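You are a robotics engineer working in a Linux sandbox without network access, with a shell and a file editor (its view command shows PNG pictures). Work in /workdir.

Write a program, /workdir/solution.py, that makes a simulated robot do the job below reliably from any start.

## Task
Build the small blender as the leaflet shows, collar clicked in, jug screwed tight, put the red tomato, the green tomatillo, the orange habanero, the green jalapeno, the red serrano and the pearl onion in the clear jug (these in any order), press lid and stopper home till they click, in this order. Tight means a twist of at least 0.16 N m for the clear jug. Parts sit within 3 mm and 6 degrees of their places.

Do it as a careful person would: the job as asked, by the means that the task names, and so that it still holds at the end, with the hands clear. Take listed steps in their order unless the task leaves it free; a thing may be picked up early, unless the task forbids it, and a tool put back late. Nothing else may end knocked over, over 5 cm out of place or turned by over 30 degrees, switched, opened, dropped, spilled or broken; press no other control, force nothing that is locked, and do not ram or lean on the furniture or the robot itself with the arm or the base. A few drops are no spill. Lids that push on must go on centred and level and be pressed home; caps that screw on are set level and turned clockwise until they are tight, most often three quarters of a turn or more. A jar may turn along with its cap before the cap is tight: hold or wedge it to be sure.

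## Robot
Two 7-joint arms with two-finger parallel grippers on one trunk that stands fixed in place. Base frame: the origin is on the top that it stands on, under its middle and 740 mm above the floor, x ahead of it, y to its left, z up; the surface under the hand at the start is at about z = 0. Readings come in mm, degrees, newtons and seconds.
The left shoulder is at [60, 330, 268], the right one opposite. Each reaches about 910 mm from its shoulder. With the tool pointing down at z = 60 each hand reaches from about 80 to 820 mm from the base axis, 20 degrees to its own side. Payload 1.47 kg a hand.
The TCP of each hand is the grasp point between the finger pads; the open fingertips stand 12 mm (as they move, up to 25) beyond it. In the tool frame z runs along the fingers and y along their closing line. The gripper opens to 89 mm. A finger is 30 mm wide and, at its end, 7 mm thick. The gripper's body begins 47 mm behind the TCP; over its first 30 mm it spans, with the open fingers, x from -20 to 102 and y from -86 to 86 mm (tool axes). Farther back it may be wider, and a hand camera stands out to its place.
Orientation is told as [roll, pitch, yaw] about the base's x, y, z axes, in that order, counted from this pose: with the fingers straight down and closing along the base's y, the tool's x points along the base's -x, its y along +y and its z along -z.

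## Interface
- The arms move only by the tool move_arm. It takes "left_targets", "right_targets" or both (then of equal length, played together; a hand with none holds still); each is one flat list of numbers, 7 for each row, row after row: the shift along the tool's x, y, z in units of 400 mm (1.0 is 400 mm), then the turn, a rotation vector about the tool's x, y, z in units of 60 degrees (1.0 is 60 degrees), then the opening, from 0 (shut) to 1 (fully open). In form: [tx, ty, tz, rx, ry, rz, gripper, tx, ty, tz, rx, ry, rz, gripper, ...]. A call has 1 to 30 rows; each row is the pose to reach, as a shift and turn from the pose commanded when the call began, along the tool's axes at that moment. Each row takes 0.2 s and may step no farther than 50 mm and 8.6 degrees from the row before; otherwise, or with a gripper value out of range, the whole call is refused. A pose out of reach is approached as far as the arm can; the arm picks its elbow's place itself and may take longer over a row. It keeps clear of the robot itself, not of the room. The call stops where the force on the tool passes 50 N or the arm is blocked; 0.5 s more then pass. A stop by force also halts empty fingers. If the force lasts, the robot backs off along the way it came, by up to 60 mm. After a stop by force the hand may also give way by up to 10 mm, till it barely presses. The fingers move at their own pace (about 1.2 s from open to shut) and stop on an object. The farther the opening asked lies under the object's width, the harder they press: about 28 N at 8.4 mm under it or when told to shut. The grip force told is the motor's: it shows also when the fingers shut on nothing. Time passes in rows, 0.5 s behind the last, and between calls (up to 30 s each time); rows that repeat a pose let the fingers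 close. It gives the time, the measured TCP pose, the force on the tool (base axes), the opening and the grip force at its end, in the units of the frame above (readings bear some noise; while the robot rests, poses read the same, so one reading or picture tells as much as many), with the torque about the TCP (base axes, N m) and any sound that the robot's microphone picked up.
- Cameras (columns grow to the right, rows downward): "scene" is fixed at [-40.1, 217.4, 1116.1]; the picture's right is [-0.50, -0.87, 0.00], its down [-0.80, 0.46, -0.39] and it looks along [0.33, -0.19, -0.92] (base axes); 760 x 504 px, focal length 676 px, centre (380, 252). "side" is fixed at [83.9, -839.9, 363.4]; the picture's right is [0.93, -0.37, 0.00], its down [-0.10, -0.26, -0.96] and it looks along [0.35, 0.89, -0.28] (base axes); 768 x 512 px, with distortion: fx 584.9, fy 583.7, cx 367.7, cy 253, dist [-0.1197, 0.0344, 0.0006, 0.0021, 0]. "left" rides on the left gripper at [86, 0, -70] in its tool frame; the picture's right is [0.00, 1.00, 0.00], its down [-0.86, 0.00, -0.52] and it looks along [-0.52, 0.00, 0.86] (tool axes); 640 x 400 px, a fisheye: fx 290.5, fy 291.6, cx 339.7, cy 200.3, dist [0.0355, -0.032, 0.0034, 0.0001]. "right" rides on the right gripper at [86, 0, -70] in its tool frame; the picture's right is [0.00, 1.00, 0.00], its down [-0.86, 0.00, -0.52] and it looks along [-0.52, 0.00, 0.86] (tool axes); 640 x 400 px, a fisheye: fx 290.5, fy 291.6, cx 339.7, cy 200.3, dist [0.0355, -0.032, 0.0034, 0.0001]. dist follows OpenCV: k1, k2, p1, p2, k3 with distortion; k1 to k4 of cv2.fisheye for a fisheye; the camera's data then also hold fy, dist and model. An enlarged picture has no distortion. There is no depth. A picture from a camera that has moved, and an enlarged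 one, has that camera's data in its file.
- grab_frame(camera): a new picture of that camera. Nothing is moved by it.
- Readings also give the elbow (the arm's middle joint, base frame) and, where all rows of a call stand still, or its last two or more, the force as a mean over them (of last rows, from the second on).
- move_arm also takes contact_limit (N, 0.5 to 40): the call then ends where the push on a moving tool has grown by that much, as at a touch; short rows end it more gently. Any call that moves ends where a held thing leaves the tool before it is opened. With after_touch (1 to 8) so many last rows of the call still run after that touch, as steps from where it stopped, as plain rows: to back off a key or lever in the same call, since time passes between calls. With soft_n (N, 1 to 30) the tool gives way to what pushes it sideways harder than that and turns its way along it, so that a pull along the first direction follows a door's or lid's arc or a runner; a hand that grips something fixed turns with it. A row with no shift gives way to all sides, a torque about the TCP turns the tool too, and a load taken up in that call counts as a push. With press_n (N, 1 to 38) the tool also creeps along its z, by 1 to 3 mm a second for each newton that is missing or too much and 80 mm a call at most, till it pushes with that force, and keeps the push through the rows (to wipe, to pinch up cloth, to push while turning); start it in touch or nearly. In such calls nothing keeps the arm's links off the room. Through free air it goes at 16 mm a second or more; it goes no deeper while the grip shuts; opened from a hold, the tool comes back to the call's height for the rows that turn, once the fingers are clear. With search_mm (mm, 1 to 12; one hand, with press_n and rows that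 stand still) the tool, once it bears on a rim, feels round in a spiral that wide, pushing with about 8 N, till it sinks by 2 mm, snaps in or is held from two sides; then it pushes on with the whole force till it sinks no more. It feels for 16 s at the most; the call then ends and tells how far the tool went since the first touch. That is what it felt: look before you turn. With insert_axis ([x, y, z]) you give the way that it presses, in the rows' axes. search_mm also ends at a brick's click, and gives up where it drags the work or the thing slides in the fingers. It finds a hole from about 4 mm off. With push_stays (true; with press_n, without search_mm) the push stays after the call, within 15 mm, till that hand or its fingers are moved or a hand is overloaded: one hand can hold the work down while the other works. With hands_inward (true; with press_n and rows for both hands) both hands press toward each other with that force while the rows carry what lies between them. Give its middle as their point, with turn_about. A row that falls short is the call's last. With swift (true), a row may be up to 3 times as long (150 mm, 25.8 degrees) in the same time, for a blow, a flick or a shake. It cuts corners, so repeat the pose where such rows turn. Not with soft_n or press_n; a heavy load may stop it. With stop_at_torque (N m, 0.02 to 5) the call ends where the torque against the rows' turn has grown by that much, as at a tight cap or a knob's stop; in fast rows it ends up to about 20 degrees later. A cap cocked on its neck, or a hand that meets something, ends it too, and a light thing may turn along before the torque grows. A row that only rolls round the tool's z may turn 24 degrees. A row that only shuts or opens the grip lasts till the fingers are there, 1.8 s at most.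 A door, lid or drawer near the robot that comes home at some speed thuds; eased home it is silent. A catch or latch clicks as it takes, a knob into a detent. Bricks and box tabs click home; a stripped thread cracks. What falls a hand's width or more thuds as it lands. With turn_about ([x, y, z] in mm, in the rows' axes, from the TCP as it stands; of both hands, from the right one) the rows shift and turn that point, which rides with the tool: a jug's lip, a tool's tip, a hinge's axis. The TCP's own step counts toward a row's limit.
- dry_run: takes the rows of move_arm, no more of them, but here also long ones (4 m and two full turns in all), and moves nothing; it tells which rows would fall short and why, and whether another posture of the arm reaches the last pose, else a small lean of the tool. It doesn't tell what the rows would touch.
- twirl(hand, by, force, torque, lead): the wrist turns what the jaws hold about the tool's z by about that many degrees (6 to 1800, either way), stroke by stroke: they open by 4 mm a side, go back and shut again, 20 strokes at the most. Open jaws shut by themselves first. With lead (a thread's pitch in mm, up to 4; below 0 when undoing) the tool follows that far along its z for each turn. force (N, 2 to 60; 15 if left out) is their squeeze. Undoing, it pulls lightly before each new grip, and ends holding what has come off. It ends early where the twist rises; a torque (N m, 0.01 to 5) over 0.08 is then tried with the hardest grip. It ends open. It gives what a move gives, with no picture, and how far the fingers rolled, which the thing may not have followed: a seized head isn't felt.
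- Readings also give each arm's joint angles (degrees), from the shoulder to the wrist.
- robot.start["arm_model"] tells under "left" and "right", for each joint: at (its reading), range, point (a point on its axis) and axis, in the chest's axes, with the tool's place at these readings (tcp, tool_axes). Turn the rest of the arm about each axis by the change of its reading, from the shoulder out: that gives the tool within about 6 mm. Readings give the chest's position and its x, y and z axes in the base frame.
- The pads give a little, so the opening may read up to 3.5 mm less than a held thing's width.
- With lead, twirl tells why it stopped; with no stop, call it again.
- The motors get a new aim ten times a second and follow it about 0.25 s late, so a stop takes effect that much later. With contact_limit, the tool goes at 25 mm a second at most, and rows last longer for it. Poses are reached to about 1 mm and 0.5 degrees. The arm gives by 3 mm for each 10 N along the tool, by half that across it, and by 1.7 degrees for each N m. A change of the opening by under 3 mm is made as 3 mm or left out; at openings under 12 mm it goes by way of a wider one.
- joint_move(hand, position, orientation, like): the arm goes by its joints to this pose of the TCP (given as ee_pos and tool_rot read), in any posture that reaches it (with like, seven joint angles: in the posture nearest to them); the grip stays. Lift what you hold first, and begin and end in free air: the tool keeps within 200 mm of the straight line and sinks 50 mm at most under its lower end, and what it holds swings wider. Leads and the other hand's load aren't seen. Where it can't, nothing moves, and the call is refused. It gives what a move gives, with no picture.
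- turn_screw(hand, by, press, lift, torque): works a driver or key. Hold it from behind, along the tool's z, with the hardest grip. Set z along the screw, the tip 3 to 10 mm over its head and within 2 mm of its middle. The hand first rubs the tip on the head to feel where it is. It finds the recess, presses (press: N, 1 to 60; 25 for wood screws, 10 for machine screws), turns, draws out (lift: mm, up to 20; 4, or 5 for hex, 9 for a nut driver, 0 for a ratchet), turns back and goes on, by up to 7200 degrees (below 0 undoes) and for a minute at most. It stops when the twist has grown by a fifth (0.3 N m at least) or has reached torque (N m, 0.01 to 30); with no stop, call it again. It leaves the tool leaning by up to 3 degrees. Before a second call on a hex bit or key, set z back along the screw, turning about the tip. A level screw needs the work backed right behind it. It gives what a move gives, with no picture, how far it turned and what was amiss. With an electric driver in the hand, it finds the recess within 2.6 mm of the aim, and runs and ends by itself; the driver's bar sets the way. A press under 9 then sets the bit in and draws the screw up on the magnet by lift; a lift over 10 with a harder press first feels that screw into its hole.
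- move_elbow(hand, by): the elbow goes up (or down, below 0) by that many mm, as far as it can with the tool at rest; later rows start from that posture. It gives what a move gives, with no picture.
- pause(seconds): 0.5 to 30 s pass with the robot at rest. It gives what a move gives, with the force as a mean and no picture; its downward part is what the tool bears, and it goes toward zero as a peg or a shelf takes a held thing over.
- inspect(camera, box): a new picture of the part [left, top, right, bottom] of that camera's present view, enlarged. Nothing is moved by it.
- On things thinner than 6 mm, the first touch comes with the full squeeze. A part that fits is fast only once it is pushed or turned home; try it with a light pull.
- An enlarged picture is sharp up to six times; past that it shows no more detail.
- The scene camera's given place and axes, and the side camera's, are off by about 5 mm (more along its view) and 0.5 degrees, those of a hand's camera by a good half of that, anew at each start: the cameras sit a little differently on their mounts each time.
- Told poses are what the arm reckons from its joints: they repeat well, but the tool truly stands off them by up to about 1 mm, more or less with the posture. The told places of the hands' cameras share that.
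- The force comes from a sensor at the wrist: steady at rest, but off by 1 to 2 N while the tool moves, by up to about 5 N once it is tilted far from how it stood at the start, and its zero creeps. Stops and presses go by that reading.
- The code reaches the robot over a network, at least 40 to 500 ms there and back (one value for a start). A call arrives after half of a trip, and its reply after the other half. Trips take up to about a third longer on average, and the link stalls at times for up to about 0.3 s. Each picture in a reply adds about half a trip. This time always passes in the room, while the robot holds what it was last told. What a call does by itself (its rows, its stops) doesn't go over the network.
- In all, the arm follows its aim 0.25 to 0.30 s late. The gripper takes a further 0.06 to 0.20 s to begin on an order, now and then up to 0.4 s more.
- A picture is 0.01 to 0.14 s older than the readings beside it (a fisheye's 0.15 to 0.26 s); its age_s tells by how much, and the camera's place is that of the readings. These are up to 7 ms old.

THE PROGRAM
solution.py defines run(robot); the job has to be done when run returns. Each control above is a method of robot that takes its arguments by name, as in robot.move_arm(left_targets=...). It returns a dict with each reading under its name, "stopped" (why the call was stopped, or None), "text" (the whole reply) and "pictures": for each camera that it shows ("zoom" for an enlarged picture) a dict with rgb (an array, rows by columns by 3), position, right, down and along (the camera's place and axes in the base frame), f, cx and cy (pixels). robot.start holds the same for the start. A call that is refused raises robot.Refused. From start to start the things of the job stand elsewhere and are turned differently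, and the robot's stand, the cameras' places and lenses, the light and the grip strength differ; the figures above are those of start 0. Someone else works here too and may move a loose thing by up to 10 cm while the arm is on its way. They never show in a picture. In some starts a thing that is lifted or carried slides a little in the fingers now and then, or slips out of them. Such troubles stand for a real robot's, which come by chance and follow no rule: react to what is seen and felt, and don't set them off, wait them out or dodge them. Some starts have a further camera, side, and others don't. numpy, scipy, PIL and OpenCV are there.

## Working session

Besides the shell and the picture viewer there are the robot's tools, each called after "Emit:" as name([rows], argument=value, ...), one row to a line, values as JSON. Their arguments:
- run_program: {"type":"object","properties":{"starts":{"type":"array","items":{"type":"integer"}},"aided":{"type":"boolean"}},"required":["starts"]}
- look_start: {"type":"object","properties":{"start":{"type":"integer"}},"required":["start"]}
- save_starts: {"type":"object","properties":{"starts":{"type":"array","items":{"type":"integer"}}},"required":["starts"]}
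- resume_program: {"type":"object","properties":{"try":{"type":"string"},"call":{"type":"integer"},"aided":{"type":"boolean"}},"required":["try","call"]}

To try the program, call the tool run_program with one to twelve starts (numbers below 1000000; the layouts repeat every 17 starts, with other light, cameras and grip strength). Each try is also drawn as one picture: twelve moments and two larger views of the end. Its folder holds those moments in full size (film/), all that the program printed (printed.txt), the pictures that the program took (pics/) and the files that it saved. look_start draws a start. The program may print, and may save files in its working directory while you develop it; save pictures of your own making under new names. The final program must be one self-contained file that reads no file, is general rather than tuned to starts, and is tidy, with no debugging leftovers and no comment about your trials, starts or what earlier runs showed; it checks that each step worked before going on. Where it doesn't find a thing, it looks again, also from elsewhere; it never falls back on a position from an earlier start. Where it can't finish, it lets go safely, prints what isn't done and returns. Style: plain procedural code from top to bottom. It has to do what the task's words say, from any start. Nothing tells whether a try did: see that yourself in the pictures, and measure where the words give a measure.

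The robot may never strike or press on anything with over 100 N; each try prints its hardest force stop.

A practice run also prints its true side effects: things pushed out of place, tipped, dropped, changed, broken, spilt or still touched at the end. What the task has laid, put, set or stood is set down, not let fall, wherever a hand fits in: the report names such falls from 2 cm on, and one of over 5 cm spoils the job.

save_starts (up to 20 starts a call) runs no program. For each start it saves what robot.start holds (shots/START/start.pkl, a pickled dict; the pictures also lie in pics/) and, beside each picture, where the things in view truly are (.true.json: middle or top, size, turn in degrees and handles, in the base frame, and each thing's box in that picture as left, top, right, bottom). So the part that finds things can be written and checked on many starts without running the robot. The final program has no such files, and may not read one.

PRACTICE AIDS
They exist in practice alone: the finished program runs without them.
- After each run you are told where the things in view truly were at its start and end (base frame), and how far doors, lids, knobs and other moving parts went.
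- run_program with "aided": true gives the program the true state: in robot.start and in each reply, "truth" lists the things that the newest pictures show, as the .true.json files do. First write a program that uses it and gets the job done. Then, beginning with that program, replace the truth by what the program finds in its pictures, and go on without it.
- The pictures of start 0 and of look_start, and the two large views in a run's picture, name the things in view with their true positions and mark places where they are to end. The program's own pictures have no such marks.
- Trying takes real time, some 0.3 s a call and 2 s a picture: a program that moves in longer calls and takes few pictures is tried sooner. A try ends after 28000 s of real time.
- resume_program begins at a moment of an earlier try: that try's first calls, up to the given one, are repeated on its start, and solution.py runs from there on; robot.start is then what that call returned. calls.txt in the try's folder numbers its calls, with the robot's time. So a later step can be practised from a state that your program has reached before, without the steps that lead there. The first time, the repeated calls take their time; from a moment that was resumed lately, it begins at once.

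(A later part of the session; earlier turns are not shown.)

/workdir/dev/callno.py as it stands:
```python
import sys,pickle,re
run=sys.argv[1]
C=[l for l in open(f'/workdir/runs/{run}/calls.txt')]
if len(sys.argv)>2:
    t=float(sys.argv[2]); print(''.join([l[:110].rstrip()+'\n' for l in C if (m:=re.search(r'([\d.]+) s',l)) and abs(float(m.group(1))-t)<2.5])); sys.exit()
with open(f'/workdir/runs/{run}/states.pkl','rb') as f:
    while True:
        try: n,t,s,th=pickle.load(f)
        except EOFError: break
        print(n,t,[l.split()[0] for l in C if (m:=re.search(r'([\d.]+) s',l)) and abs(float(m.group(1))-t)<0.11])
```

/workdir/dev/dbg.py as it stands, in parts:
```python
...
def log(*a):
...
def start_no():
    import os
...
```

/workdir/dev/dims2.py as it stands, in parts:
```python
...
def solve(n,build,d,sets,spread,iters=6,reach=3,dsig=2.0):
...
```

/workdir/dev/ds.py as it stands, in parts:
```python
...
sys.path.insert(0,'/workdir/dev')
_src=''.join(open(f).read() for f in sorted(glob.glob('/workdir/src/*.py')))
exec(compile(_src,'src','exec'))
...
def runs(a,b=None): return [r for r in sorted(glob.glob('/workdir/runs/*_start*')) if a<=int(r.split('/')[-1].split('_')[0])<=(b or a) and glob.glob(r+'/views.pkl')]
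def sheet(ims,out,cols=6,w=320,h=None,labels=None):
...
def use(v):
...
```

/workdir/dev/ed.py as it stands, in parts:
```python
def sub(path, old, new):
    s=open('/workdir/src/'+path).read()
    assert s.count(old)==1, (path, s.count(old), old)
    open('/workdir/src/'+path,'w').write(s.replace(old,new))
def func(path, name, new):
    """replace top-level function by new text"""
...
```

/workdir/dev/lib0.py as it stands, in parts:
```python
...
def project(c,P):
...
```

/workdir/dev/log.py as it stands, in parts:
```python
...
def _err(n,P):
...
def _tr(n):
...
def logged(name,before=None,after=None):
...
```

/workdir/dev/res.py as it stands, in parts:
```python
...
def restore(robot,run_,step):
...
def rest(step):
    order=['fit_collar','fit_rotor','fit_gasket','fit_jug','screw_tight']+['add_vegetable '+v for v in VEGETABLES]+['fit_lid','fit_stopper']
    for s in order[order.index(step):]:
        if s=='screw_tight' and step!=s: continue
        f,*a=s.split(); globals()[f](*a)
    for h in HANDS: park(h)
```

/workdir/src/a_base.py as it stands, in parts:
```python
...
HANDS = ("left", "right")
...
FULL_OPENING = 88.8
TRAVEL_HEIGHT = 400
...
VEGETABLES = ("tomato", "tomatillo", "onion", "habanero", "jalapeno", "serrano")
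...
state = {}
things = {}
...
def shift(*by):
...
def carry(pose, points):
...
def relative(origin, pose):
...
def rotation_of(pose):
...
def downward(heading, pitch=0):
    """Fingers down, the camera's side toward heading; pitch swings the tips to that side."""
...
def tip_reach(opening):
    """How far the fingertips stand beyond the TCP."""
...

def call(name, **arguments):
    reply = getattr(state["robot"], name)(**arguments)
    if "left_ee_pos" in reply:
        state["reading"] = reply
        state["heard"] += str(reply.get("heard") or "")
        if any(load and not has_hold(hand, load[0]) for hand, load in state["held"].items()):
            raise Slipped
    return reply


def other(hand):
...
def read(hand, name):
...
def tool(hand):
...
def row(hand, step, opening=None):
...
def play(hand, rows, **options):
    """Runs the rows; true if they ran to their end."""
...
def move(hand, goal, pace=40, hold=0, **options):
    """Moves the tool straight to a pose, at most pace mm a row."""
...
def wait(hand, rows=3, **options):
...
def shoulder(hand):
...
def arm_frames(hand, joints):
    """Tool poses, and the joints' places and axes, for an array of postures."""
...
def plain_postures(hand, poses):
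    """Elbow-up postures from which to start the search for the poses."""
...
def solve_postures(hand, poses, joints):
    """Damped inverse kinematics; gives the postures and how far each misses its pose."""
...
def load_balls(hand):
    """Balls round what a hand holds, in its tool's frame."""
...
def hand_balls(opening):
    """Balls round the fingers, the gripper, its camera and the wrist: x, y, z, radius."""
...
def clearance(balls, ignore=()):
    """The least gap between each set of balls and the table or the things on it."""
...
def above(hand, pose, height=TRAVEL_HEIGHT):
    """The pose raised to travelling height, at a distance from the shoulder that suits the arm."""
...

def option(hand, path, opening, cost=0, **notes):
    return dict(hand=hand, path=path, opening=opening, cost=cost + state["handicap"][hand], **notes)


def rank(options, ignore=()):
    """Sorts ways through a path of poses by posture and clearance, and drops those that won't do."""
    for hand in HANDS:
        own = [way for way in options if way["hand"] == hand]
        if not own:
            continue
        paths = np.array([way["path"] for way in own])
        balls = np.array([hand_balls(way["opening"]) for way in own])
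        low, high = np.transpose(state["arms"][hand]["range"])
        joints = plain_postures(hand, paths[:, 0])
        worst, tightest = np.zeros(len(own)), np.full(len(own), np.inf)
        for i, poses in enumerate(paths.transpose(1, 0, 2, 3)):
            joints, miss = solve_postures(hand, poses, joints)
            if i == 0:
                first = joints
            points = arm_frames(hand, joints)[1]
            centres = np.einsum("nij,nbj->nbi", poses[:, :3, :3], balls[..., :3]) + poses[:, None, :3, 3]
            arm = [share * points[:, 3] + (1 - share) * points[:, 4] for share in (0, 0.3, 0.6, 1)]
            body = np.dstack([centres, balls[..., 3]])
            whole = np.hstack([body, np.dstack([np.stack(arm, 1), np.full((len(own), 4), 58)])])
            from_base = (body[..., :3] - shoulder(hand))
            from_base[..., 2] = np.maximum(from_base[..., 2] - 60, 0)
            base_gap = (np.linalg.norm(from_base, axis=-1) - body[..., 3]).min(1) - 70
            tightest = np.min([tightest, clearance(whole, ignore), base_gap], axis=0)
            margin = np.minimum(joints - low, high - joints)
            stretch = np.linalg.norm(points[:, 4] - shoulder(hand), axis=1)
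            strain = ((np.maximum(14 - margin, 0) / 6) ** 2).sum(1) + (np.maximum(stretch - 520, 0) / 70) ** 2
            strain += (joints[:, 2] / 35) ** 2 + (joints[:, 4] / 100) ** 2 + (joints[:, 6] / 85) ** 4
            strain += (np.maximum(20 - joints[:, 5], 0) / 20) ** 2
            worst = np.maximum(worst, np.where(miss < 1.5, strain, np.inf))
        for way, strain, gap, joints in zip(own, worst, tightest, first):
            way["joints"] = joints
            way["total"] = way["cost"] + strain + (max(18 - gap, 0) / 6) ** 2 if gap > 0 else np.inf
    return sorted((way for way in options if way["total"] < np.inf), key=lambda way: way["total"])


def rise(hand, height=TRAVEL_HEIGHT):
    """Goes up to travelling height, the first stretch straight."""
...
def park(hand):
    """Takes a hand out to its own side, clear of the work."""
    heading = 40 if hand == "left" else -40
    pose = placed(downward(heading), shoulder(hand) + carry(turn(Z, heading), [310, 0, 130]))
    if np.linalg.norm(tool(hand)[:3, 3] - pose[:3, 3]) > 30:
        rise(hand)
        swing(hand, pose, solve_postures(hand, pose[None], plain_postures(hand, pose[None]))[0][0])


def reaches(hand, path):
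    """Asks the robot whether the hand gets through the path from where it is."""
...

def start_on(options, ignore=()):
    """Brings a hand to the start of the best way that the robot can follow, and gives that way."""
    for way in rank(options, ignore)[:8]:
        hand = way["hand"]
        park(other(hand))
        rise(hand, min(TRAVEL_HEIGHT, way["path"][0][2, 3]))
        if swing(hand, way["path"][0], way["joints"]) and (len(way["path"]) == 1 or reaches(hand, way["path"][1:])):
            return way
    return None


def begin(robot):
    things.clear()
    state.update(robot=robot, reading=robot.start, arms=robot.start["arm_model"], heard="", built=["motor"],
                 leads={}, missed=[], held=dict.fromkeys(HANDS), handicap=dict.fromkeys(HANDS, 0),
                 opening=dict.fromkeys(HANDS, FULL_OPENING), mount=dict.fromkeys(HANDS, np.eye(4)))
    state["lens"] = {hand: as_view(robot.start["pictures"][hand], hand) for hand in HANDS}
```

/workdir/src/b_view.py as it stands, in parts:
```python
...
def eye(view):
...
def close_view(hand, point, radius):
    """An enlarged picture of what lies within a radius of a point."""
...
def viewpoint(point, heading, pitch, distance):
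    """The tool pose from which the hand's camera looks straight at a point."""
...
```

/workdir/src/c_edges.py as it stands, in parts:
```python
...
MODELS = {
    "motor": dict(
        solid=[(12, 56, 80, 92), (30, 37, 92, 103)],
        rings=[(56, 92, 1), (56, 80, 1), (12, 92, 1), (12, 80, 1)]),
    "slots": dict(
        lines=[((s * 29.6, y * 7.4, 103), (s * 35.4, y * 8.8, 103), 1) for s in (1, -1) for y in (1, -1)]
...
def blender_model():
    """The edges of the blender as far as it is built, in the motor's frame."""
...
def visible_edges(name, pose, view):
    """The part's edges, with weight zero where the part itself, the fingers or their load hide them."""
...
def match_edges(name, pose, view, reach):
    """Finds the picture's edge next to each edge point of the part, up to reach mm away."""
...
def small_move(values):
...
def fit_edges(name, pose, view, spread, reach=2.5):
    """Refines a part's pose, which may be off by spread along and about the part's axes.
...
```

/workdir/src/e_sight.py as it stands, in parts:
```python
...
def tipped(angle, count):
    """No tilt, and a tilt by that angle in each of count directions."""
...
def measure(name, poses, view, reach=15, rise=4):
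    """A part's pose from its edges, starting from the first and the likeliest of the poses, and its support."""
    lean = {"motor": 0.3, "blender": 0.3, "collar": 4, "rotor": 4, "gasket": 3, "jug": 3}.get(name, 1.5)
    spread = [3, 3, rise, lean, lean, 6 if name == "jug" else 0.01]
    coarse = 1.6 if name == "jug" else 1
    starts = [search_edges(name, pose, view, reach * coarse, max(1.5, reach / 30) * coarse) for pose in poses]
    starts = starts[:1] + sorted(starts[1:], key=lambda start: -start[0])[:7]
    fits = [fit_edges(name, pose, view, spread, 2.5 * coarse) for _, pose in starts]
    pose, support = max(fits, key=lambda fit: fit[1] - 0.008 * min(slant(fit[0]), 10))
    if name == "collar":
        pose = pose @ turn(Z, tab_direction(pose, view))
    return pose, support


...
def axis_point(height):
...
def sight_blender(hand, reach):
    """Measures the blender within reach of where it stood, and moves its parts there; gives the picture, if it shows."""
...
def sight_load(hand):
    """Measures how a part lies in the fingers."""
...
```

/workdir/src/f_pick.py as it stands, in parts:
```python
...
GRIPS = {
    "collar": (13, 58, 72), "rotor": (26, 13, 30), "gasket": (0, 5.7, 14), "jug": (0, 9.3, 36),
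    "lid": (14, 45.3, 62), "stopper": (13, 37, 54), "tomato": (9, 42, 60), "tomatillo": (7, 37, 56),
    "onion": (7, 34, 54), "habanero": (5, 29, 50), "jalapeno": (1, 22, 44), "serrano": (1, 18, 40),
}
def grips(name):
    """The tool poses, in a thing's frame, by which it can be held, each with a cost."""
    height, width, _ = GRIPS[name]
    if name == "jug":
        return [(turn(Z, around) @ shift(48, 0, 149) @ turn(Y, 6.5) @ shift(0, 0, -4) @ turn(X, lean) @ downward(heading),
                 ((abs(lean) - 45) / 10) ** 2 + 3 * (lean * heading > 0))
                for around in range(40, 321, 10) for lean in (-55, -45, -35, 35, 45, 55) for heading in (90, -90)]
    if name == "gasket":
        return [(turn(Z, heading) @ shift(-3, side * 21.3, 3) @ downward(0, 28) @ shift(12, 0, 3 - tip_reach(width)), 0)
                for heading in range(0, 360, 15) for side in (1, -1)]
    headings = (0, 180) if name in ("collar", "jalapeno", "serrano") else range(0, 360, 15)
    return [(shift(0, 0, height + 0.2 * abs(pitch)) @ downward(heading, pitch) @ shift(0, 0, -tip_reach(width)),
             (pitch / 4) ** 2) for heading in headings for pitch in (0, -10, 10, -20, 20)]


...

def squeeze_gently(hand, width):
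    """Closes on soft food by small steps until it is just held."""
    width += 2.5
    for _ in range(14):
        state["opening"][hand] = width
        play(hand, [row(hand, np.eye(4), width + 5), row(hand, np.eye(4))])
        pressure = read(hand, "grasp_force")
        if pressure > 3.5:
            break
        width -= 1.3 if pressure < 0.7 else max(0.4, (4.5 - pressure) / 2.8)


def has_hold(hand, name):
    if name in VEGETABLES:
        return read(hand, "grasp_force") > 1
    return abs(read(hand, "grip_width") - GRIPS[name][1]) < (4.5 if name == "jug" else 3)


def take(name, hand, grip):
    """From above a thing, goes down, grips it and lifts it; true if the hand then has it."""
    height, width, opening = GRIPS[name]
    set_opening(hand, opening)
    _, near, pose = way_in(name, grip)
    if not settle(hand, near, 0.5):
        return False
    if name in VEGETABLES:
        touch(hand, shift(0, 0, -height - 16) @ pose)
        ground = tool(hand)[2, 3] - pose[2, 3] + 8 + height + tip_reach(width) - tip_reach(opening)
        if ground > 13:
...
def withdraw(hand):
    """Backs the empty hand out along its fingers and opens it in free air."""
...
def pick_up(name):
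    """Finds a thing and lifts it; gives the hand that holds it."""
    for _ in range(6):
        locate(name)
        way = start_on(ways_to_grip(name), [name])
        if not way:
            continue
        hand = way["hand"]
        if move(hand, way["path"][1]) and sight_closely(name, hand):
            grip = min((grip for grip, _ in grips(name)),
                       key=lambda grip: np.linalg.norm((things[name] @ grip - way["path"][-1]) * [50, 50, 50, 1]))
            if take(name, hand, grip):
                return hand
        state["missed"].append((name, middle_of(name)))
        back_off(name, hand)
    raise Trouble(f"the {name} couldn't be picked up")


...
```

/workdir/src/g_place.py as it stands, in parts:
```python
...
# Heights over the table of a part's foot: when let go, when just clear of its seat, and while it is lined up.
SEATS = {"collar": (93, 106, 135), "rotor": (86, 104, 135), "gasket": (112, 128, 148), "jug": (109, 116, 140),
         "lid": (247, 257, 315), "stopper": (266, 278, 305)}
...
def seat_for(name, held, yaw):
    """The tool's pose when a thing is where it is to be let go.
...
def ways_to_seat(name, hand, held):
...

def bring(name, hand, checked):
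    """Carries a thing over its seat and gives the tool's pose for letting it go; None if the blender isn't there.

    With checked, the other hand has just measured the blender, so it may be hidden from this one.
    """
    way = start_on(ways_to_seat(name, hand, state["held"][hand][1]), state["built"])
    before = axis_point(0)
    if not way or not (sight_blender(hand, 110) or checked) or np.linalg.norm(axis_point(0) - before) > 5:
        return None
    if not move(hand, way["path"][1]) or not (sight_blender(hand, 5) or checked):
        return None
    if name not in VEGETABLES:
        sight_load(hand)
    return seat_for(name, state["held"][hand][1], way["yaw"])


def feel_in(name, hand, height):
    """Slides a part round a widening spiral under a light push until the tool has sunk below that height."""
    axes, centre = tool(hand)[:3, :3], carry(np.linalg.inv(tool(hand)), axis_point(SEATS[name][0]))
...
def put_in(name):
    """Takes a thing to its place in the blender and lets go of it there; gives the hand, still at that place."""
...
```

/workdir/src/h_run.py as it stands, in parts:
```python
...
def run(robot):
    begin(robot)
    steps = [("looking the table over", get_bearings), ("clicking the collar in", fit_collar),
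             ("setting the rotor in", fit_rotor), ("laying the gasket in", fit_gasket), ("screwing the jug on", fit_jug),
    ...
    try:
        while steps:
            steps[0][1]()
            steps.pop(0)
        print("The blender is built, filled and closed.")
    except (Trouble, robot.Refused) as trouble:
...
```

```bash
cd /workdir; cut -c1-200 runs/041_start0/log.txt | grep -v "sight\|start_on"
```

```text
-70 0 ['z45: 170  the other arm', 'z130: 180  the other arm', 'z260: 190  the other arm', 'z330: 160  the other arm']
-70 90 ['z45: 170  the other arm', 'z130: 190  the other arm', 'z260: 220  the other arm', 'z330: 200  the other arm']
-70 180 ['z45: 170  the other arm', 'z130: 200  the other arm', 'z260: 240  the other arm', 'z330: 220  the other arm']
-70 270 ['z45: 170  the other arm', 'z130: 180  the other arm', 'z260: 220  the other arm', 'z330: 200  the other arm']
-35 0 ['z45: 160  the other arm', 'z130: 180  the other arm', 'z260: 160  the other arm', 'z330: 140  the other arm']
-35 90 ['z45: 160  the other arm', 'z130: 170  the other arm', 'z260: 190  the other arm', 'z330: 160  the other arm']
-35 180 ["z45: 170 e robot's body", 'z130: 200  the other arm', 'z260: 200  the other arm', 'z330: 160  the other arm']
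-35 270 no
0 0 no
0 90 no
0 180 no
0 270 no
   138     reaches left: falls short
   152     touch left: True short [ 0.6   0.   12.55] F [-0.2  0.4  0.6] 
      [move_arm t=165.8 stop=None reach=True heard=None]
   166   take tomato left: True w=40.3 f=3.9 TRUE tomato [245.0, -354.0, 144.0] yaw -123.0 tilt 4 z [124.0, 164.0]
tomato 35.6 26.2
      [move_arm t=170.7 stop=None reach=True heard=None]
   181 touch left: True short [ 0.4 -0.5  5.5] F [-0.1 -0.3  0.4] TRUE tomato [246.0, -355.0, 26.0] yaw -126.0 tilt 8 z [4.0, 47.0]
BACKOFF 181.1 tomato [ 247.8 -356.5   40.4] 34.7 23.3 TRUE tomato [246.0, -355.0, 26.0] yaw -126.0 tilt 8 z [4.0, 47.0]
      [move_arm t=185.0 stop=None reach=True heard=None]
   214     touch right: True short [ 0.2   0.2  14.34] F [-0.5 -0.5  1.1] 
   227   take tomatillo right: True w=35.3 f=3.0 TRUE tomatillo [316.0, -331.0, 149.0] yaw -123.0 tilt 4 z [131.0, 166.0]
tomatillo 29.1 21.5
   242 touch right: True short [1.  0.1 5.6] F [ 0.2 -0.1  0.1] TRUE tomatillo [317.0, -330.0, 23.0] yaw -123.0 tilt 5 z [6.0, 41.0]
BACKOFF 241.5 tomatillo [ 317.5 -330.4   40.5] 27.7 22.3 TRUE tomatillo [317.0, -330.0, 23.0] yaw -123.0 tilt 5 z [6.0, 41.0]
   269     touch right: True short [ 0.23  0.07 14.2 ] F [-0.2  0.1  0.6] 
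   284   take onion right: True w=32.8 f=4.7 TRUE onion [293.0, -266.0, 149.0] yaw -164.0 tilt 0 z [134.0, 165.0]
onion 32.8 26.0
   298 touch right: True short [0.6 0.2 5. ] F [-0.1 -0.2  0.7] TRUE onion [291.0, -266.0, 24.0] yaw -164.0 tilt 0 z [8.0, 39.0]
BACKOFF 298.2 onion [ 295.  -267.6   40.3] 32.8 26.0 TRUE onion [291.0, -266.0, 24.0] yaw -164.0 tilt 0 z [8.0, 39.0]
   320 touch left: False short [-0.2   0.24 -0.28] F [-0.1 -0.1 -0.2] 
[-0.19 -0.19 -0.15]
77.6
[ -0.22  -0.3  -20.92] [ 0.02 -0.05 -0.01] TRUE motor [314.0, 85.0, 66.0] yaw -72.0 tilt 0 z [14.0, 117.0]
[ -0.33  -0.08 -20.89] TRUE motor [334.0, 5.0, 66.0] yaw -72.0 tilt 0 z [14.0, 118.0]
   333 touch left: True short [0.4 0.1 5.5] F [ -1.   -1.  -16.5] 
[ -1.46   0.98 -16.03] TRUE motor [335.0, 5.0, 52.0] yaw -72.0 tilt 0 z [0.0, 103.0]
TRUE motor [335.0, 5.0, 52.0] yaw -72.0 tilt 0 z [0.0, 103.0]
```

```bash
cd /workdir; cp -r src src_039; cat dev/ed.py; cat > /tmp/e.py <<'E'
exec(open('/workdir/dev/ed.py').read())
A='a_base.py'
func(A,'option','''def option(hand, path, opening, cost=0, **notes):
    return dict(hand=hand, path=path, opening=opening, cost=cost + state["handicap"][hand], **notes)


def dearness(way):
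    """A ranked way's cost, raised where the hand has failed before, most of all if turned alike."""
    steps = [relative(way["path"][-1], failed["path"][-1]) for failed in state["failed"] if failed["hand"] == way["hand"]]
    return way["total"] + sum(2 + 10 * np.exp(-np.sum(rotation_of(step) ** 2) / 35 ** 2)
                              for step in steps if np.linalg.norm(step[:3, 3]) < 110)


def arm_balls(hand, joints, balls):
    """Balls round the hand and then the forearm, for an array of postures with the hand's balls for each."""
    poses, points, _ = arm_frames(hand, joints)
    centres = np.einsum("nij,nbj->nbi", poses[:, :3, :3], balls[..., :3]) + poses[:, None, :3, 3]
    forearm = np.linspace(points[:, 3], points[:, 4], 4, axis=1)
    return np.hstack([np.dstack([centres, balls[..., 3]]), np.insert(forearm, 3, 58, axis=2)])


def gap_between(balls, others):
    """The least gap between each set of balls and the others."""
    distances = np.linalg.norm(balls[..., None, :3] - others[:, :3], axis=-1)
    return (distances - balls[..., 3:] - others[:, 3]).min((-1, -2))


def column(hand, radius, top):
    return np.array([(*shoulder(hand)[:2], height, radius) for height in range(top, 0, -40)])


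def room_taken(hand):
    """Balls round an arm that the other must keep out of; an arm that isn't at work will be parked."""
    balls = column(hand, 125, 450)
    if state["at work"] == hand:
        arm = arm_balls(hand, read(hand, "joint angles")[None], hand_balls(state["opening"][hand])[None])[0]
        balls = np.vstack([balls, arm + [0, 0, 0, 50]])
    return balls
''')
func(A,'rank','''def rank(options, ignore=()):
    """Sorts ways through a path of poses by posture and clearance, and drops those that won't do."""
    for hand in HANDS:
        own = [way for way in options if way["hand"] == hand]
        if not own:
            continue
        paths = np.array([way["path"] for way in own])
        balls = np.array([hand_balls(way["opening"]) for way in own])
        low, high = np.transpose(state["arms"][hand]["range"])
        joints = plain_postures(hand, paths[:, 0])
        worst, tightest = np.zeros(len(own)), np.full(len(own), np.inf)
        for i, poses in enumerate(paths.transpose(1, 0, 2, 3)):
            joints, miss = solve_postures(hand, poses, joints)
            if i == 0:
                first = joints
            arm = arm_balls(hand, joints, balls)
            tightest = np.min([tightest, clearance(arm, ignore), gap_between(arm, room_taken(other(hand))),
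                               gap_between(arm[:, :-4], column(hand, 70, 330))], axis=0)
            margin = np.minimum(joints - low, high - joints)
            stretch = np.linalg.norm(arm[:, -1, :3] - shoulder(hand), axis=1)
            strain = ((np.maximum(14 - margin, 0) / 6) ** 2).sum(1) + (np.maximum(stretch - 520, 0) / 70) ** 2
            strain += (joints[:, 2] / 35) ** 2 + (joints[:, 4] / 100) ** 2 + (joints[:, 6] / 85) ** 4
            strain += (np.maximum(20 - joints[:, 5], 0) / 20) ** 2
            worst = np.maximum(worst, np.where(miss < 1.5, strain, np.inf))
        for way, strain, gap, joints in zip(own, worst, tightest, first):
            way["joints"] = joints
            way["total"] = way["cost"] + strain + (max(18 - gap, 0) / 6) ** 2 if gap > 0 else np.inf
    return sorted((way for way in options if way["total"] < np.inf), key=dearness)
''')
func(A,'swing','''def is_clear(hand, start, end):
    """Whether the hand and its load keep clear of the room between two postures."""
    balls = np.vstack([hand_balls(state["opening"][hand]), load_balls(hand)])
    gaps = [clearance(np.hstack([carry(pose, balls[:, :3]), balls[:, 3:]]))
            for pose in arm_frames(hand, np.linspace(start, end, 16))[0]]
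    return min(gaps) >= min(15, gaps[0], gaps[-1])


def swing(hand, pose, joints):
    """Goes by the joints to a pose in free air; false if the way isn't clear or the robot can't."""
    if not is_clear(hand, read(hand, "joint angles"), joints):
        return False
    angles = Rotation.from_matrix(pose[:3, :3] @ np.diag([-1.0, 1, -1])).as_euler("xyz", degrees=True)
    try:
        call("joint_move", hand=hand, position=pose[:3, 3].tolist(), orientation=angles.tolist(), like=joints.tolist())
    except state["robot"].Refused:
        return False
    return np.linalg.norm(tool(hand)[:3, 3] - pose[:3, 3]) < 10


def travel(hand, pose, joints):
    """Swings to a pose, if need be by way of one that is higher and nearer to the shoulder."""
    if swing(hand, pose, joints):
        return True
    for share in 0.5, 0.2, 0.8:
        posture = ((1 - share) * read(hand, "joint angles") + share * joints)[None]
        via = above(hand, arm_frames(hand, posture)[0][0], TRAVEL_HEIGHT + 50, 330)
        posture, miss = solve_postures(hand, via[None], posture)
        if miss[0] < 1.5 and is_clear(hand, posture[0], joints) and swing(hand, via, posture[0]):
            return swing(hand, pose, joints)
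    return False
''')
func(A,'above','''def above(hand, pose, height=TRAVEL_HEIGHT, farthest=560):
    """The pose raised to travelling height, at a distance from the shoulder that suits the arm."""
    outward = (pose[:3, 3] - 200 * pose[:3, 2] - shoulder(hand)) * [1, 1, 0]
    distance = np.linalg.norm(outward)
    inward = outward * (np.clip(distance, 260, farthest) / distance - 1)
    return shift(inward + Z * max(0, height - pose[2, 3])) @ pose
''')
sub(A,"        swing(hand, pose, solve_postures(hand, pose[None]","        travel(hand, pose, solve_postures(hand, pose[None]")
func(A,'start_on','''def start_on(options, ignore=()):
    """Brings a hand to the start of the best way that the robot can follow, and gives that way."""
    ways = rank(options, ignore)
    for _ in range(min(8, len(ways))):
        way = ways.pop(0)
        hand, path = way["hand"], way["path"]
        if state["at work"] != other(hand):
            park(other(hand))
        rise(hand, min(TRAVEL_HEIGHT, path[0][2, 3]))
        if travel(hand, path[0], way["joints"]) and (len(path) == 1 or reaches(hand, path[1:])):
            return way
        state["failed"].append(way)
        ways.sort(key=dearness)
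    return None
''')
sub(A,'''leads={}, missed=[], held''','''leads={}, missed=[], failed=[], busy=None, held''')
s=open('/workdir/src/'+A).read().replace('state["at work"]','state["busy"]'); open('/workdir/src/'+A,'w').write(s)
C='c_edges.py'
func(C,'fit_edges','''def fit_edges(name, pose, views, spread, reach=2.5):
    """Refines a part's pose, which may be off by spread along and about the part's axes.

    Gives the pose and the share of the part's edges that the pictures bear out.
    """
    middle = shift(0, 0, MODELS[name]["rings"][0][1])
    values, firmness = np.zeros(6), np.array(spread, float) ** -2

    def moved(values):
        return pose @ middle @ small_move(values) @ np.linalg.inv(middle)

    def misses(values):
        return np.hstack([((project(view, carry(moved(values), points)) - goal) * across).sum(1)
                          for view, (points, goal, across, *_) in zip(views, matches)])

    for width in np.geomspace(reach, reach / 4, 7):
        matches = [match_edges(name, moved(values), view, width) for view in views]
        weights, plain, near = np.hstack([match[3:] for match in matches])
        miss = misses(values)
        slopes = np.transpose([misses(values + 0.01 * step) - miss for step in np.eye(6)]) / 0.01
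        change = np.zeros(6)
        for tolerance in np.geomspace(width, width / 3, 5):
            trust = 2 * weights * plain / (1 + ((miss + slopes @ change) / tolerance) ** 2) ** 2
            change = -np.linalg.solve(slopes.T * trust @ slopes + np.diag(firmness),
                                      slopes.T * trust @ miss + values * firmness)
        values = values + change
    return moved(values), np.sum(weights * plain * (abs(misses(values)) < near)) / (weights.sum() + 5)
''')
E_='e_sight.py'
sub(E_,"fit_edges(name, pose, view, spread","fit_edges(name, pose, [view], spread")
s=open('/workdir/src/'+E_).read()
s+='''

def sight_hanging_jug(hand):
    """The other hand measures, from two sides, how the held jug hangs over the collar; true if it could."""
    helper, views, headings = other(hand), [], []
    things["jug"], state["busy"] = tool(hand) @ state["held"][hand][1], hand
    try:
        for _ in range(4):
            options = [option(helper, [viewpoint(axis_point(150), heading, pitch, distance)], FULL_OPENING,
                              distance / 100 + sum(20 * np.cos(np.radians(heading - seen)) ** 4 for seen in headings),
                              heading=heading)
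                       for heading in range(0, 360, 15) for pitch in (-15, -30, 80) for distance in (260, 330)]
            way = start_on(options)
            if not way or not sight_blender(helper, 15):
                state["failed"] += [way] if way else []
                continue
            view = close_view(helper, axis_point(185), 105)
            views.append(dict(view, tool=shift(-axis_point(0)) @ view["tool"]))
            headings.append(way["heading"])
            if len(views) == 2:
                break
        park(helper)
    finally:
        guess, state["busy"] = shift(-axis_point(0)) @ things.pop("jug"), None
    if len(views) < 2:
        return False
    starts = [guess @ shift(0, 0, 149) @ tilt @ shift(0, 0, -149) for tilt in tipped(2.5, 6)]
    pose, support = max((fit_edges("jug", start, views, [3, 3, 3, 3, 3, 6], 4) for start in starts), key=lambda fit: fit[1])
    if support > 0.3:
        state["held"][hand] = "jug", relative(tool(hand), shift(axis_point(0)) @ pose)
    return support > 0.3
'''
open('/workdir/src/'+E_,'w').write(s)
G='g_place.py'
func(G,'bring','''def bring(name, hand, checked):
    """Carries a thing over its seat, and gives the way taken and the tool's pose for letting go, or None.

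    With checked, the other hand has just measured the blender, so it may be hidden from this one.
    """
    way = start_on(ways_to_seat(name, hand, state["held"][hand][1]), state["built"])
    before = axis_point(0)
    if not way or not (name == "jug" or sight_blender(hand, 110) or checked):
        return None
    if np.linalg.norm(axis_point(0) - before) > 5 or not move(hand, way["path"][1]):
        return None
    state["failed"].append(way)
    if not (sight_hanging_jug(hand) if name == "jug" else sight_blender(hand, 5) or checked):
        return None
    if name not in (*VEGETABLES, "jug"):
        sight_load(hand)
    return seat_for(name, state["held"][hand][1], way["yaw"])
''')
sub(G,'"jug": (109, 116, 140)','"jug": (109, 116, 130)')
E
python3 /tmp/e.py; cat >> dev/log.py <<'E'
def _jugerr(h):
    P=tool(h)@state['held'][h][1]
    return f"{_err('jug',P)} foot {P[:3,3]-axis_point(0)} motor {_err('motor',things['motor'])} {_tr('jug')}"
logged('sight_hanging_jug',before=lambda h:log('   before',_jugerr(h)),after=lambda r,h:f'{r} '+_jugerr(h))
logged('travel',after=lambda r,h,p,j:None if r else 'NO TRAVEL')
E
cat > dev/r1.py <<'E'
def run(robot):
    restore(robot,f'039_start{start_no()}','fit_jug'); state.update(failed=[],busy=None)
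    hand=put_in('jug'); withdraw(hand); wait(hand); log(_tr('jug'))
E
./mk.sh log res r1; for s in 7 6 3 1 2; do python3 dev/callno.py 039_start$s | grep fit_jug; done
```

```text
def sub(path, old, new):
    s=open('/workdir/src/'+path).read()
    assert s.count(old)==1, (path, s.count(old), old)
    open('/workdir/src/'+path,'w').write(s.replace(old,new))
def func(path, name, new):
    """replace top-level function by new text"""
    import re
    s=open('/workdir/src/'+path).read()
    a=s.index('\ndef '+name+'(')+1
    m=re.search(r'\n\n\n',s[a:]); b=a+m.start()+1 if m else len(s)
    new=new.strip('\n')
    open('/workdir/src/'+path,'w').write(s[:a]+(new+'\n'+s[b:] if new else s[b+2:]))
fit_jug  579.0 ['412']
fit_jug  344.9 ['227']
fit_jug  401.3 ['234']
fit_jug  359.4 ['234']
fit_jug  672.6 ['433']
```

```bash
cd /workdir; cat > /tmp/e.py <<'E'
exec(open('/workdir/dev/ed.py').read())
import glob
for f in glob.glob('/workdir/src/*.py')+['/workdir/dev/r1.py']:
    s=open(f).read().replace('state["failed"]','state["tried"]').replace('failed=[]','tried=[]').replace('failed["path"]','tried["path"]').replace('for failed in','for tried in').replace('failed["hand"]','tried["hand"]'); open(f,'w').write(s)
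A='a_base.py'; F='f_pick.py'; G='g_place.py'; H='h_run.py'; E_='e_sight.py'
sub(A,"raised where the hand has failed before","raised where the hand has tried before")
func(A,'call','''def call(name, **arguments):
    reply = getattr(state["robot"], name)(**arguments)
    if "left_ee_pos" in reply:
        state["reading"] = reply
        state["heard"] += str(reply.get("heard") or "")
        for hand in HANDS:
            if state["held"][hand]:
                keep_hold(hand)
    return reply
''')
sub(F,'''    headings = (0, 180) if name in ("collar", "jalapeno", "serrano") else range(0, 360, 15)
    return [(shift(0, 0, height + 0.2 * abs(pitch)) @ downward(heading, pitch) @ shift(0, 0, -tip_reach(width)),
             (pitch / 4) ** 2) for heading in headings for pitch in (0, -10, 10, -20, 20)]
''','''    headings = (0, 180) if name in ("jalapeno", "serrano") else range(0, 360, 15)
    lift, corner = (0.22, 0) if name in VEGETABLES else (0.07, 10)
    return [(shift(0, 0, height + lift * abs(pitch)) @ downward(heading, pitch)
             @ shift(np.clip(pitch / 2, -corner, corner), 0, -tip_reach(width)), abs(pitch) / 2.5)
            for heading in headings for pitch in (0, -10, 10, -20, 20, -30, 30)]
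''')
func(F,'has_hold','''def has_hold(hand, name):
    if name in VEGETABLES:
        return read(hand, "grasp_force") > 2.5
    return abs(read(hand, "grip_width") - GRIPS[name][1]) < (4.5 if name == "jug" else 3)


def keep_hold(hand):
    """Closes further on food that has settled in the fingers, and raises Slipped if the hand is empty."""
    load = state["held"][hand]
    if load[0] in VEGETABLES and not has_hold(hand, load[0]):
        state["held"][hand] = None
        squeeze_gently(hand, state["opening"][hand] - 0.5, 8)
        state["held"][hand] = load
    if read(hand, "grasp_force") < 1.5 or read(hand, "grip_width") < 2:
        raise Slipped
''')
func(F,'squeeze_gently','''def squeeze_gently(hand, width, steps):
    """Closes on soft food by small steps, from that width on, until it is just held."""
    for _ in range(steps):
        state["opening"][hand] = width
        play(hand, [row(hand, np.eye(4), width + 5), row(hand, np.eye(4))])
        pressure = read(hand, "grasp_force")
        if pressure > 3.5:
            break
        width -= 1.3 if pressure < 0.7 else max(0.4, (4.5 - pressure) / 2.8)
''')
sub(F,"squeeze_gently(hand, width)\n","squeeze_gently(hand, width + 2.5, 14)\n")
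sub(F,'''        hand = way["hand"]
        if move(hand, way["path"][1]) and sight''','''        hand = way["hand"]
        state["tried"].append(way)
        if move(hand, way["path"][1]) and sight''')
sub(H,'''            steps[0][1]()
''','''            state["tried"].clear()
            steps[0][1]()
''')
sub('../dev/res.py',"f,*a=s.split();","f,*a=s.split(); state['tried'].clear();")
E
python3 /tmp/e.py; ./mk.sh log res r1
```

```text
(no output)
```

Emit:
resume_program(try="039_start6", call=227, aided=true)

```text
start 6: the program ran to its end; ended at 500 s after 99 calls; force stops 0; side effects: none; picture: runs/042_start6/film.png
truly, at the start (base frame, mm): teal motor unit middle [389.0, -196.0, 52.0], turned -80.0 degrees; steel rotor middle [326.0, 60.0, 27.0], turned -49.0 degrees; red gasket middle [288.0, 145.0, 18.0], turned -93.0 degrees; black jug collar middle [460.0, 57.0, 18.0], turned -27.0 degrees; clear jug middle [389.0, 247.0, 44.0], turned 145.0 degrees; red tomato middle [517.0, -432.0, 26.0], turned 36.0 degrees; mini jug top [382.0, 199.0, 50.0], turned 145.0 degrees; green tomatillo middle [445.0, -428.0, 23.0], turned 36.0 degrees; orange habanero middle [513.0, -502.0, 23.0], turned 36.0 degrees; green jalapeno middle [509.0, -582.0, 16.0], turned 94.0 degrees; red serrano middle [437.0, -579.0, 14.0], turned 75.0 degrees; pearl onion middle [442.0, -498.0, 24.0], turned -4.0 degrees; teal jug lid middle [333.0, -457.0, 22.0], turned 176.0 degrees; black lid stopper middle [344.0, -588.0, 20.0], turned 176.0 degrees; grey prep board middle [404.0, -521.0, 4.0], turned 176.0 degrees; blender leaflet middle [629.0, -124.0, 133.0], turned -89.0 degrees
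truly, at the end (base frame, mm): teal motor unit middle [390.0, -196.0, 52.0], turned -80.0 degrees; steel rotor middle [394.0, -196.0, 105.0], turned -128.0 degrees; red gasket middle [393.0, -194.0, 103.0], turned -94.0 degrees; black jug collar middle [393.0, -195.0, 102.0], turned -78.0 degrees; clear jug middle [412.0, -208.0, 183.0], turned -34.0 degrees; red tomato middle [517.0, -432.0, 26.0], turned 36.0 degrees; mini jug top [393.0, -195.0, 139.0], turned -34.0 degrees; green tomatillo middle [445.0, -428.0, 23.0], turned 36.0 degrees; orange habanero middle [513.0, -502.0, 23.0], turned 36.0 degrees; green jalapeno middle [509.0, -582.0, 16.0], turned 94.0 degrees; red serrano middle [437.0, -579.0, 14.0], turned 75.0 degrees; pearl onion middle [442.0, -498.0, 24.0], turned -4.0 degrees; teal jug lid middle [333.0, -457.0, 22.0], turned 176.0 degrees; black lid stopper middle [344.0, -588.0, 20.0], turned 176.0 degrees; blender leaflet middle [629.0, -124.0, 133.0], turned -89.0 degrees; grey prep board middle [404.0, -521.0, 4.0], turned 176.0 degrees
truly, parts that move: window handle turns from 0 (shut) to 90 (open) degrees: 0 at the start, 0 to 0 on the way, 0 at the end
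```

```bash
cd /workdir; cut -c1-230 runs/042_start6/log.txt; cat > dev/t22.py <<'E'
exec(open('/workdir/dev/ds.py').read())
ims=[];L=[]
for r in runs(int(sys.argv[1])):
    vs=load(r,'sight_hanging')
    for v in vs[:2]:
        ims.append((255*(v['rgb']/255.)**0.8)); L.append(f"{v['start']} #{v['no']} {v['rgb'].shape}")
sheet(ims[:12],'m1.png',min(4,len(ims)),480 if len(ims)>2 else 760,None,L)
E
OMP_NUM_THREADS=1 python3 dev/t22.py 42
```

```text
   352         measure jug: #1 sup 0.67 ctr-err [ 0.88 -0.08  2.02] yaw -0 tilt 84.4/85
   358     start_on : left total 4.9 {} z-axis [ 0.03 -0.8  -0.6 ] x-axis [ 0.89  0.3  -0.35]
   361       measure jug: #2 sup 0.57 ctr-err [0.51 1.1  1.33] yaw 0 tilt 84.9/85
   369       touch left: False short [-0.18 -0.26 -0.12] F [-0.8 -0.2 -0.2] 
   374     take jug left: True w=9.3 f=27.8 TRUE jug [390.0, 253.0, 166.0] yaw 141.0 tilt 84 z [76.0, 256.0]
   380     start_on : left total 1.4 {'yaw': 345} z-axis [ 0.03 -0.7  -0.71] x-axis [-0.12 -0.71  0.7 ]
   before ctr-err [-1.72 -1.58  0.55] yaw 1 tilt 0.4/2 foot [  2.3    0.97 130.87] motor err [ 0.35 -0.22  0.  ] tilt 0.0/0 yaw 1 TRUE jug [398.0, -170.0, 205.0] yaw 85.0 tilt 2 z [127.0, 283.0]
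   387         measure blender: #3 sup 0.73 err [ 1.47  0.84 -0.17] tilt 0.2/0 yaw 1
   393         measure blender: #5 sup 0.82 err [2.67 0.3  0.15] tilt 0.2/0 yaw 1
   400     sight_hanging_jug left: True ctr-err [ 2.46  0.35 -0.12] yaw 0 tilt 2.3/2 foot [  2.8    5.54 129.31] motor err [2.6 0.3 0. ] tilt 0.0/0 yaw 1 TRUE jug [397.0, -170.0, 205.0] yaw 85.0 tilt 2 z [126.0, 283.0]
   400   bring jug left: True
   404     touch left: True short [ 0.33 -0.43  9.26] F [-0.2 -0.4 -0.5] TRUE jug [394.0, -173.0, 187.0] yaw 86.0 tilt 1 z [111.0, 262.0]
   429     feel_in jug left: False took 24s by [ 3.9 -1.1  1.2] TRUE jug [394.0, -175.0, 186.0] yaw 87.0 tilt 3 z [108.0, 265.0]
   429   lower jug left: False
   439       measure blender: #7 sup 0.84 err [ 0.41  1.79 -0.33] tilt 0.1/0 yaw 1
   444       measure blender: #8 sup 0.89 err [0.67 0.02 0.13] tilt 0.2/0 yaw 1
   444   find_blender : right
   452     start_on : left total 4.8 {'yaw': 285} z-axis [-0.6  -0.38 -0.7 ] x-axis [-0.65 -0.28  0.71]
   before ctr-err [ 1.57 -1.72  0.13] yaw -0 tilt 0.8/1 foot [  2.8   -0.43 131.16] motor err [ 0.67 -0.07  0.  ] tilt 0.0/0 yaw 1 TRUE jug [414.0, -184.0, 206.0] yaw 26.0 tilt 1 z [131.0, 282.0]
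   457         measure blender: #9 sup 0.68 err [ 1.43  1.06 -0.25] tilt 0.2/0 yaw 1
   462         measure blender: #11 sup 0.79 err [ 2.55 -0.36  0.23] tilt 0.2/0 yaw 1
   470     sight_hanging_jug left: True ctr-err [ 2.76 -0.8   0.36] yaw -0 tilt 0.3/0 foot [  1.47   1.73 131.59] motor err [ 2.47 -0.35  0.  ] tilt 0.0/0 yaw 1 TRUE jug [414.0, -183.0, 206.0] yaw 26.0 tilt 0 z [131.0, 281.0]
   470   bring jug left: True
   479     touch left: True short [ 0.04 -0.18  6.28] F [ 0.1 -0.4 -1.9] TRUE jug [413.0, -186.0, 184.0] yaw 26.0 tilt 0 z [109.0, 258.0]
   482       orbit left: -20 tw 0.09 F [-1.5 -1.   0.5] z 255.9 rel 86 m -80.0 [389.0, -196.0] foot 109.0 tilt 0
   484       orbit left: -20 tw 0.10 F [-1.8 -2.1  0.7] z 255.4 rel 66 m -80.0 [389.0, -196.0] foot 108.0 tilt 0
   486       orbit left: -19 tw 0.07 F [-2.4  0.5  0.5] z 255.0 rel 46 m -80.0 [390.0, -196.0] foot 108.0 tilt 0
   488       touch left: True short [ 0.2 -0.5 -6.9] F [-2.5  2.3 -2.3] TRUE jug [412.0, -208.0, 183.0] yaw -34.0 tilt 0 z [108.0, 258.0]
   489     catch_thread left: True
   489   lower jug left: True
   492 put_in jug: TRUE jug [412.0, -208.0, 183.0] yaw -34.0 tilt 0 z [108.0, 257.0]
TRUE jug [412.0, -208.0, 183.0] yaw -34.0 tilt 0 z [108.0, 257.0]
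```

View /workdir/my/m1.png

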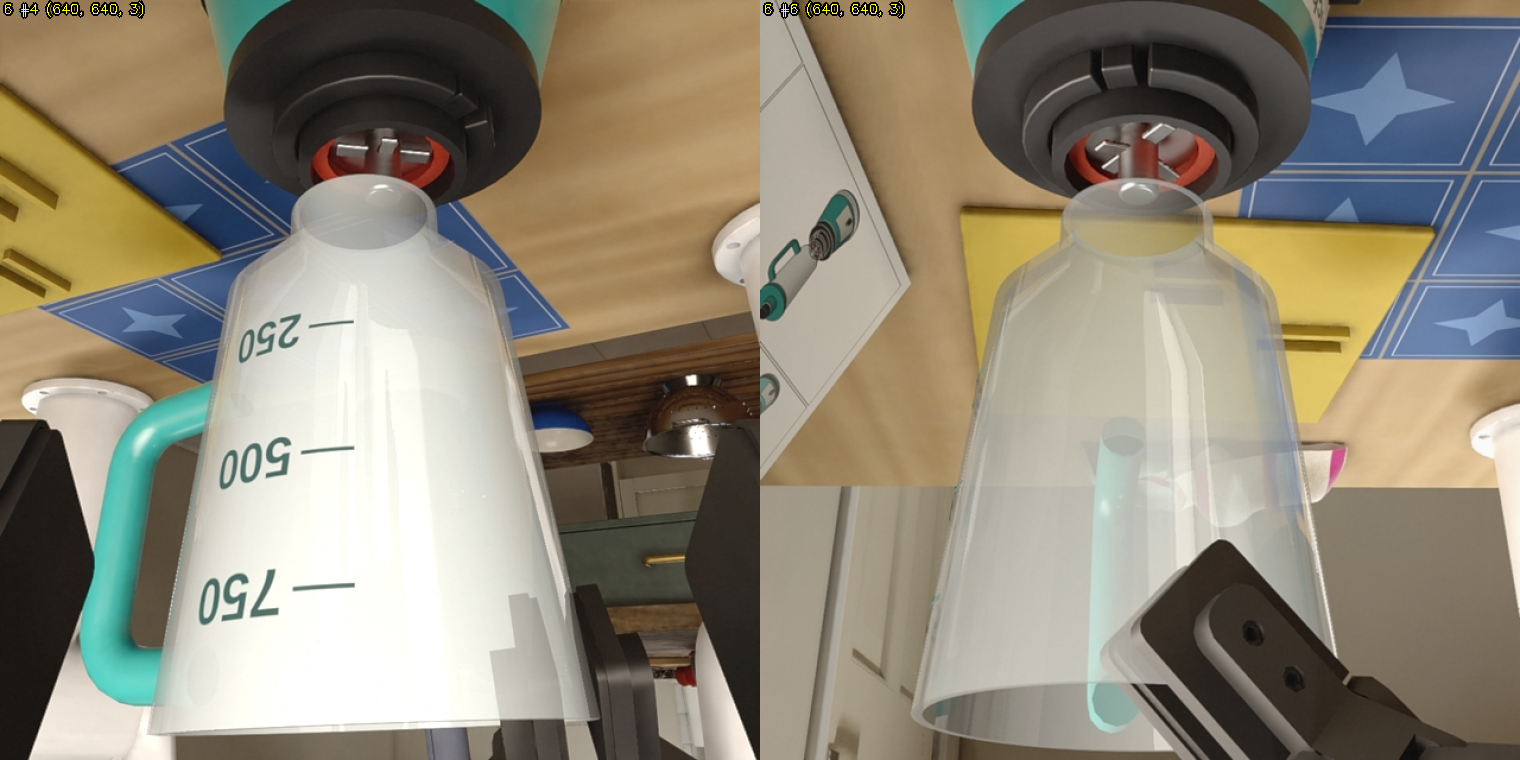

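```bash
cd /workdir; cat > dev/t23.py <<'E'
exec(open('/workdir/dev/ds.py').read())
state['built']=['motor','collar','rotor','gasket']; MODELS['blender']=blender_model()
ims=[];L=[]
for r in runs(int(sys.argv[1])):
    al=load(r); vs=[(al[i-1],v) for i,v in enumerate(al) if v['tag'].startswith('sight_hanging')]
    for k in range(0,len(vs)-1,2):
        pair=vs[k:k+2]; views=[]
        for b,v in pair:
            use(v); m=measure('blender',[b['things']['motor']],b,4.5,0.7)[0]
            off=carry(m,112*Z)*[1,1,0]
            views.append(dict(v,tool=shift(-off)@v['tool'])); views[-1]['m']=shift(-off)@m
        guess=shift(-v['things']['motor'][:3,3])@v['things']['jug']
        starts = [guess @ shift(0, 0, 149) @ tilt @ shift(0, 0, -149) for tilt in tipped(2.5, 6)]
        fits=[fit_edges("jug", s, views, [3, 3, 3, 3, 3, 6], 4) for s in starts]
        print(r[-10:],[(round(float(s),2),*p[:3,3].round(1).tolist()) for p,s in fits])
        p=max(fits,key=lambda f:f[1])[0]
        for v in views:
            c=project(v,np.array([0,0,128.])); S=3; 
            im=(255*(v['rgb']/255.)**0.7).astype(np.uint8)
            M=np.array([[S,0,380-S*c[0]],[0,S,380-S*c[1]]]); big=cv2.warpAffine(im,M,(760,760),flags=cv2.INTER_CUBIC)
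            for n,q,col in(('jug',p,(255,0,255)),('blender',v['m'],(0,255,0))):
                P,T,W=visible_edges(n,q,v)
                for u,w in zip(project(v,carry(q,P)),W):
                    if w>0: cv2.circle(big,tuple((S*u+M[:,2]).round().astype(int).tolist()),1,col,-1)
            ims.append(big)
sheet(ims[:4],'m1.png',2,760)
E
OMP_NUM_THREADS=1 python3 dev/t23.py 42
```

```text
042_start6 [(0.51, 2.4, 5.6, 129.3), (0.41, 1.4, 5.6, 129.3), (0.26, 1.5, -0.4, 131.8), (0.37, 1.2, 3.2, 130.3), (0.52, 2.8, 5.5, 129.3), (0.51, 2.7, 5.6, 129.3), (0.5, 2.1, 5.6, 129.3)]
042_start6 [(0.48, 1.5, 1.7, 131.6), (0.48, 1.5, 1.7, 131.6), (0.43, 1.3, 1.0, 131.8), (0.42, 0.9, 0.1, 132.2), (0.48, 1.5, 1.7, 131.6), (0.48, 1.5, 1.7, 131.6), (0.48, 1.5, 1.7, 131.6)]
```

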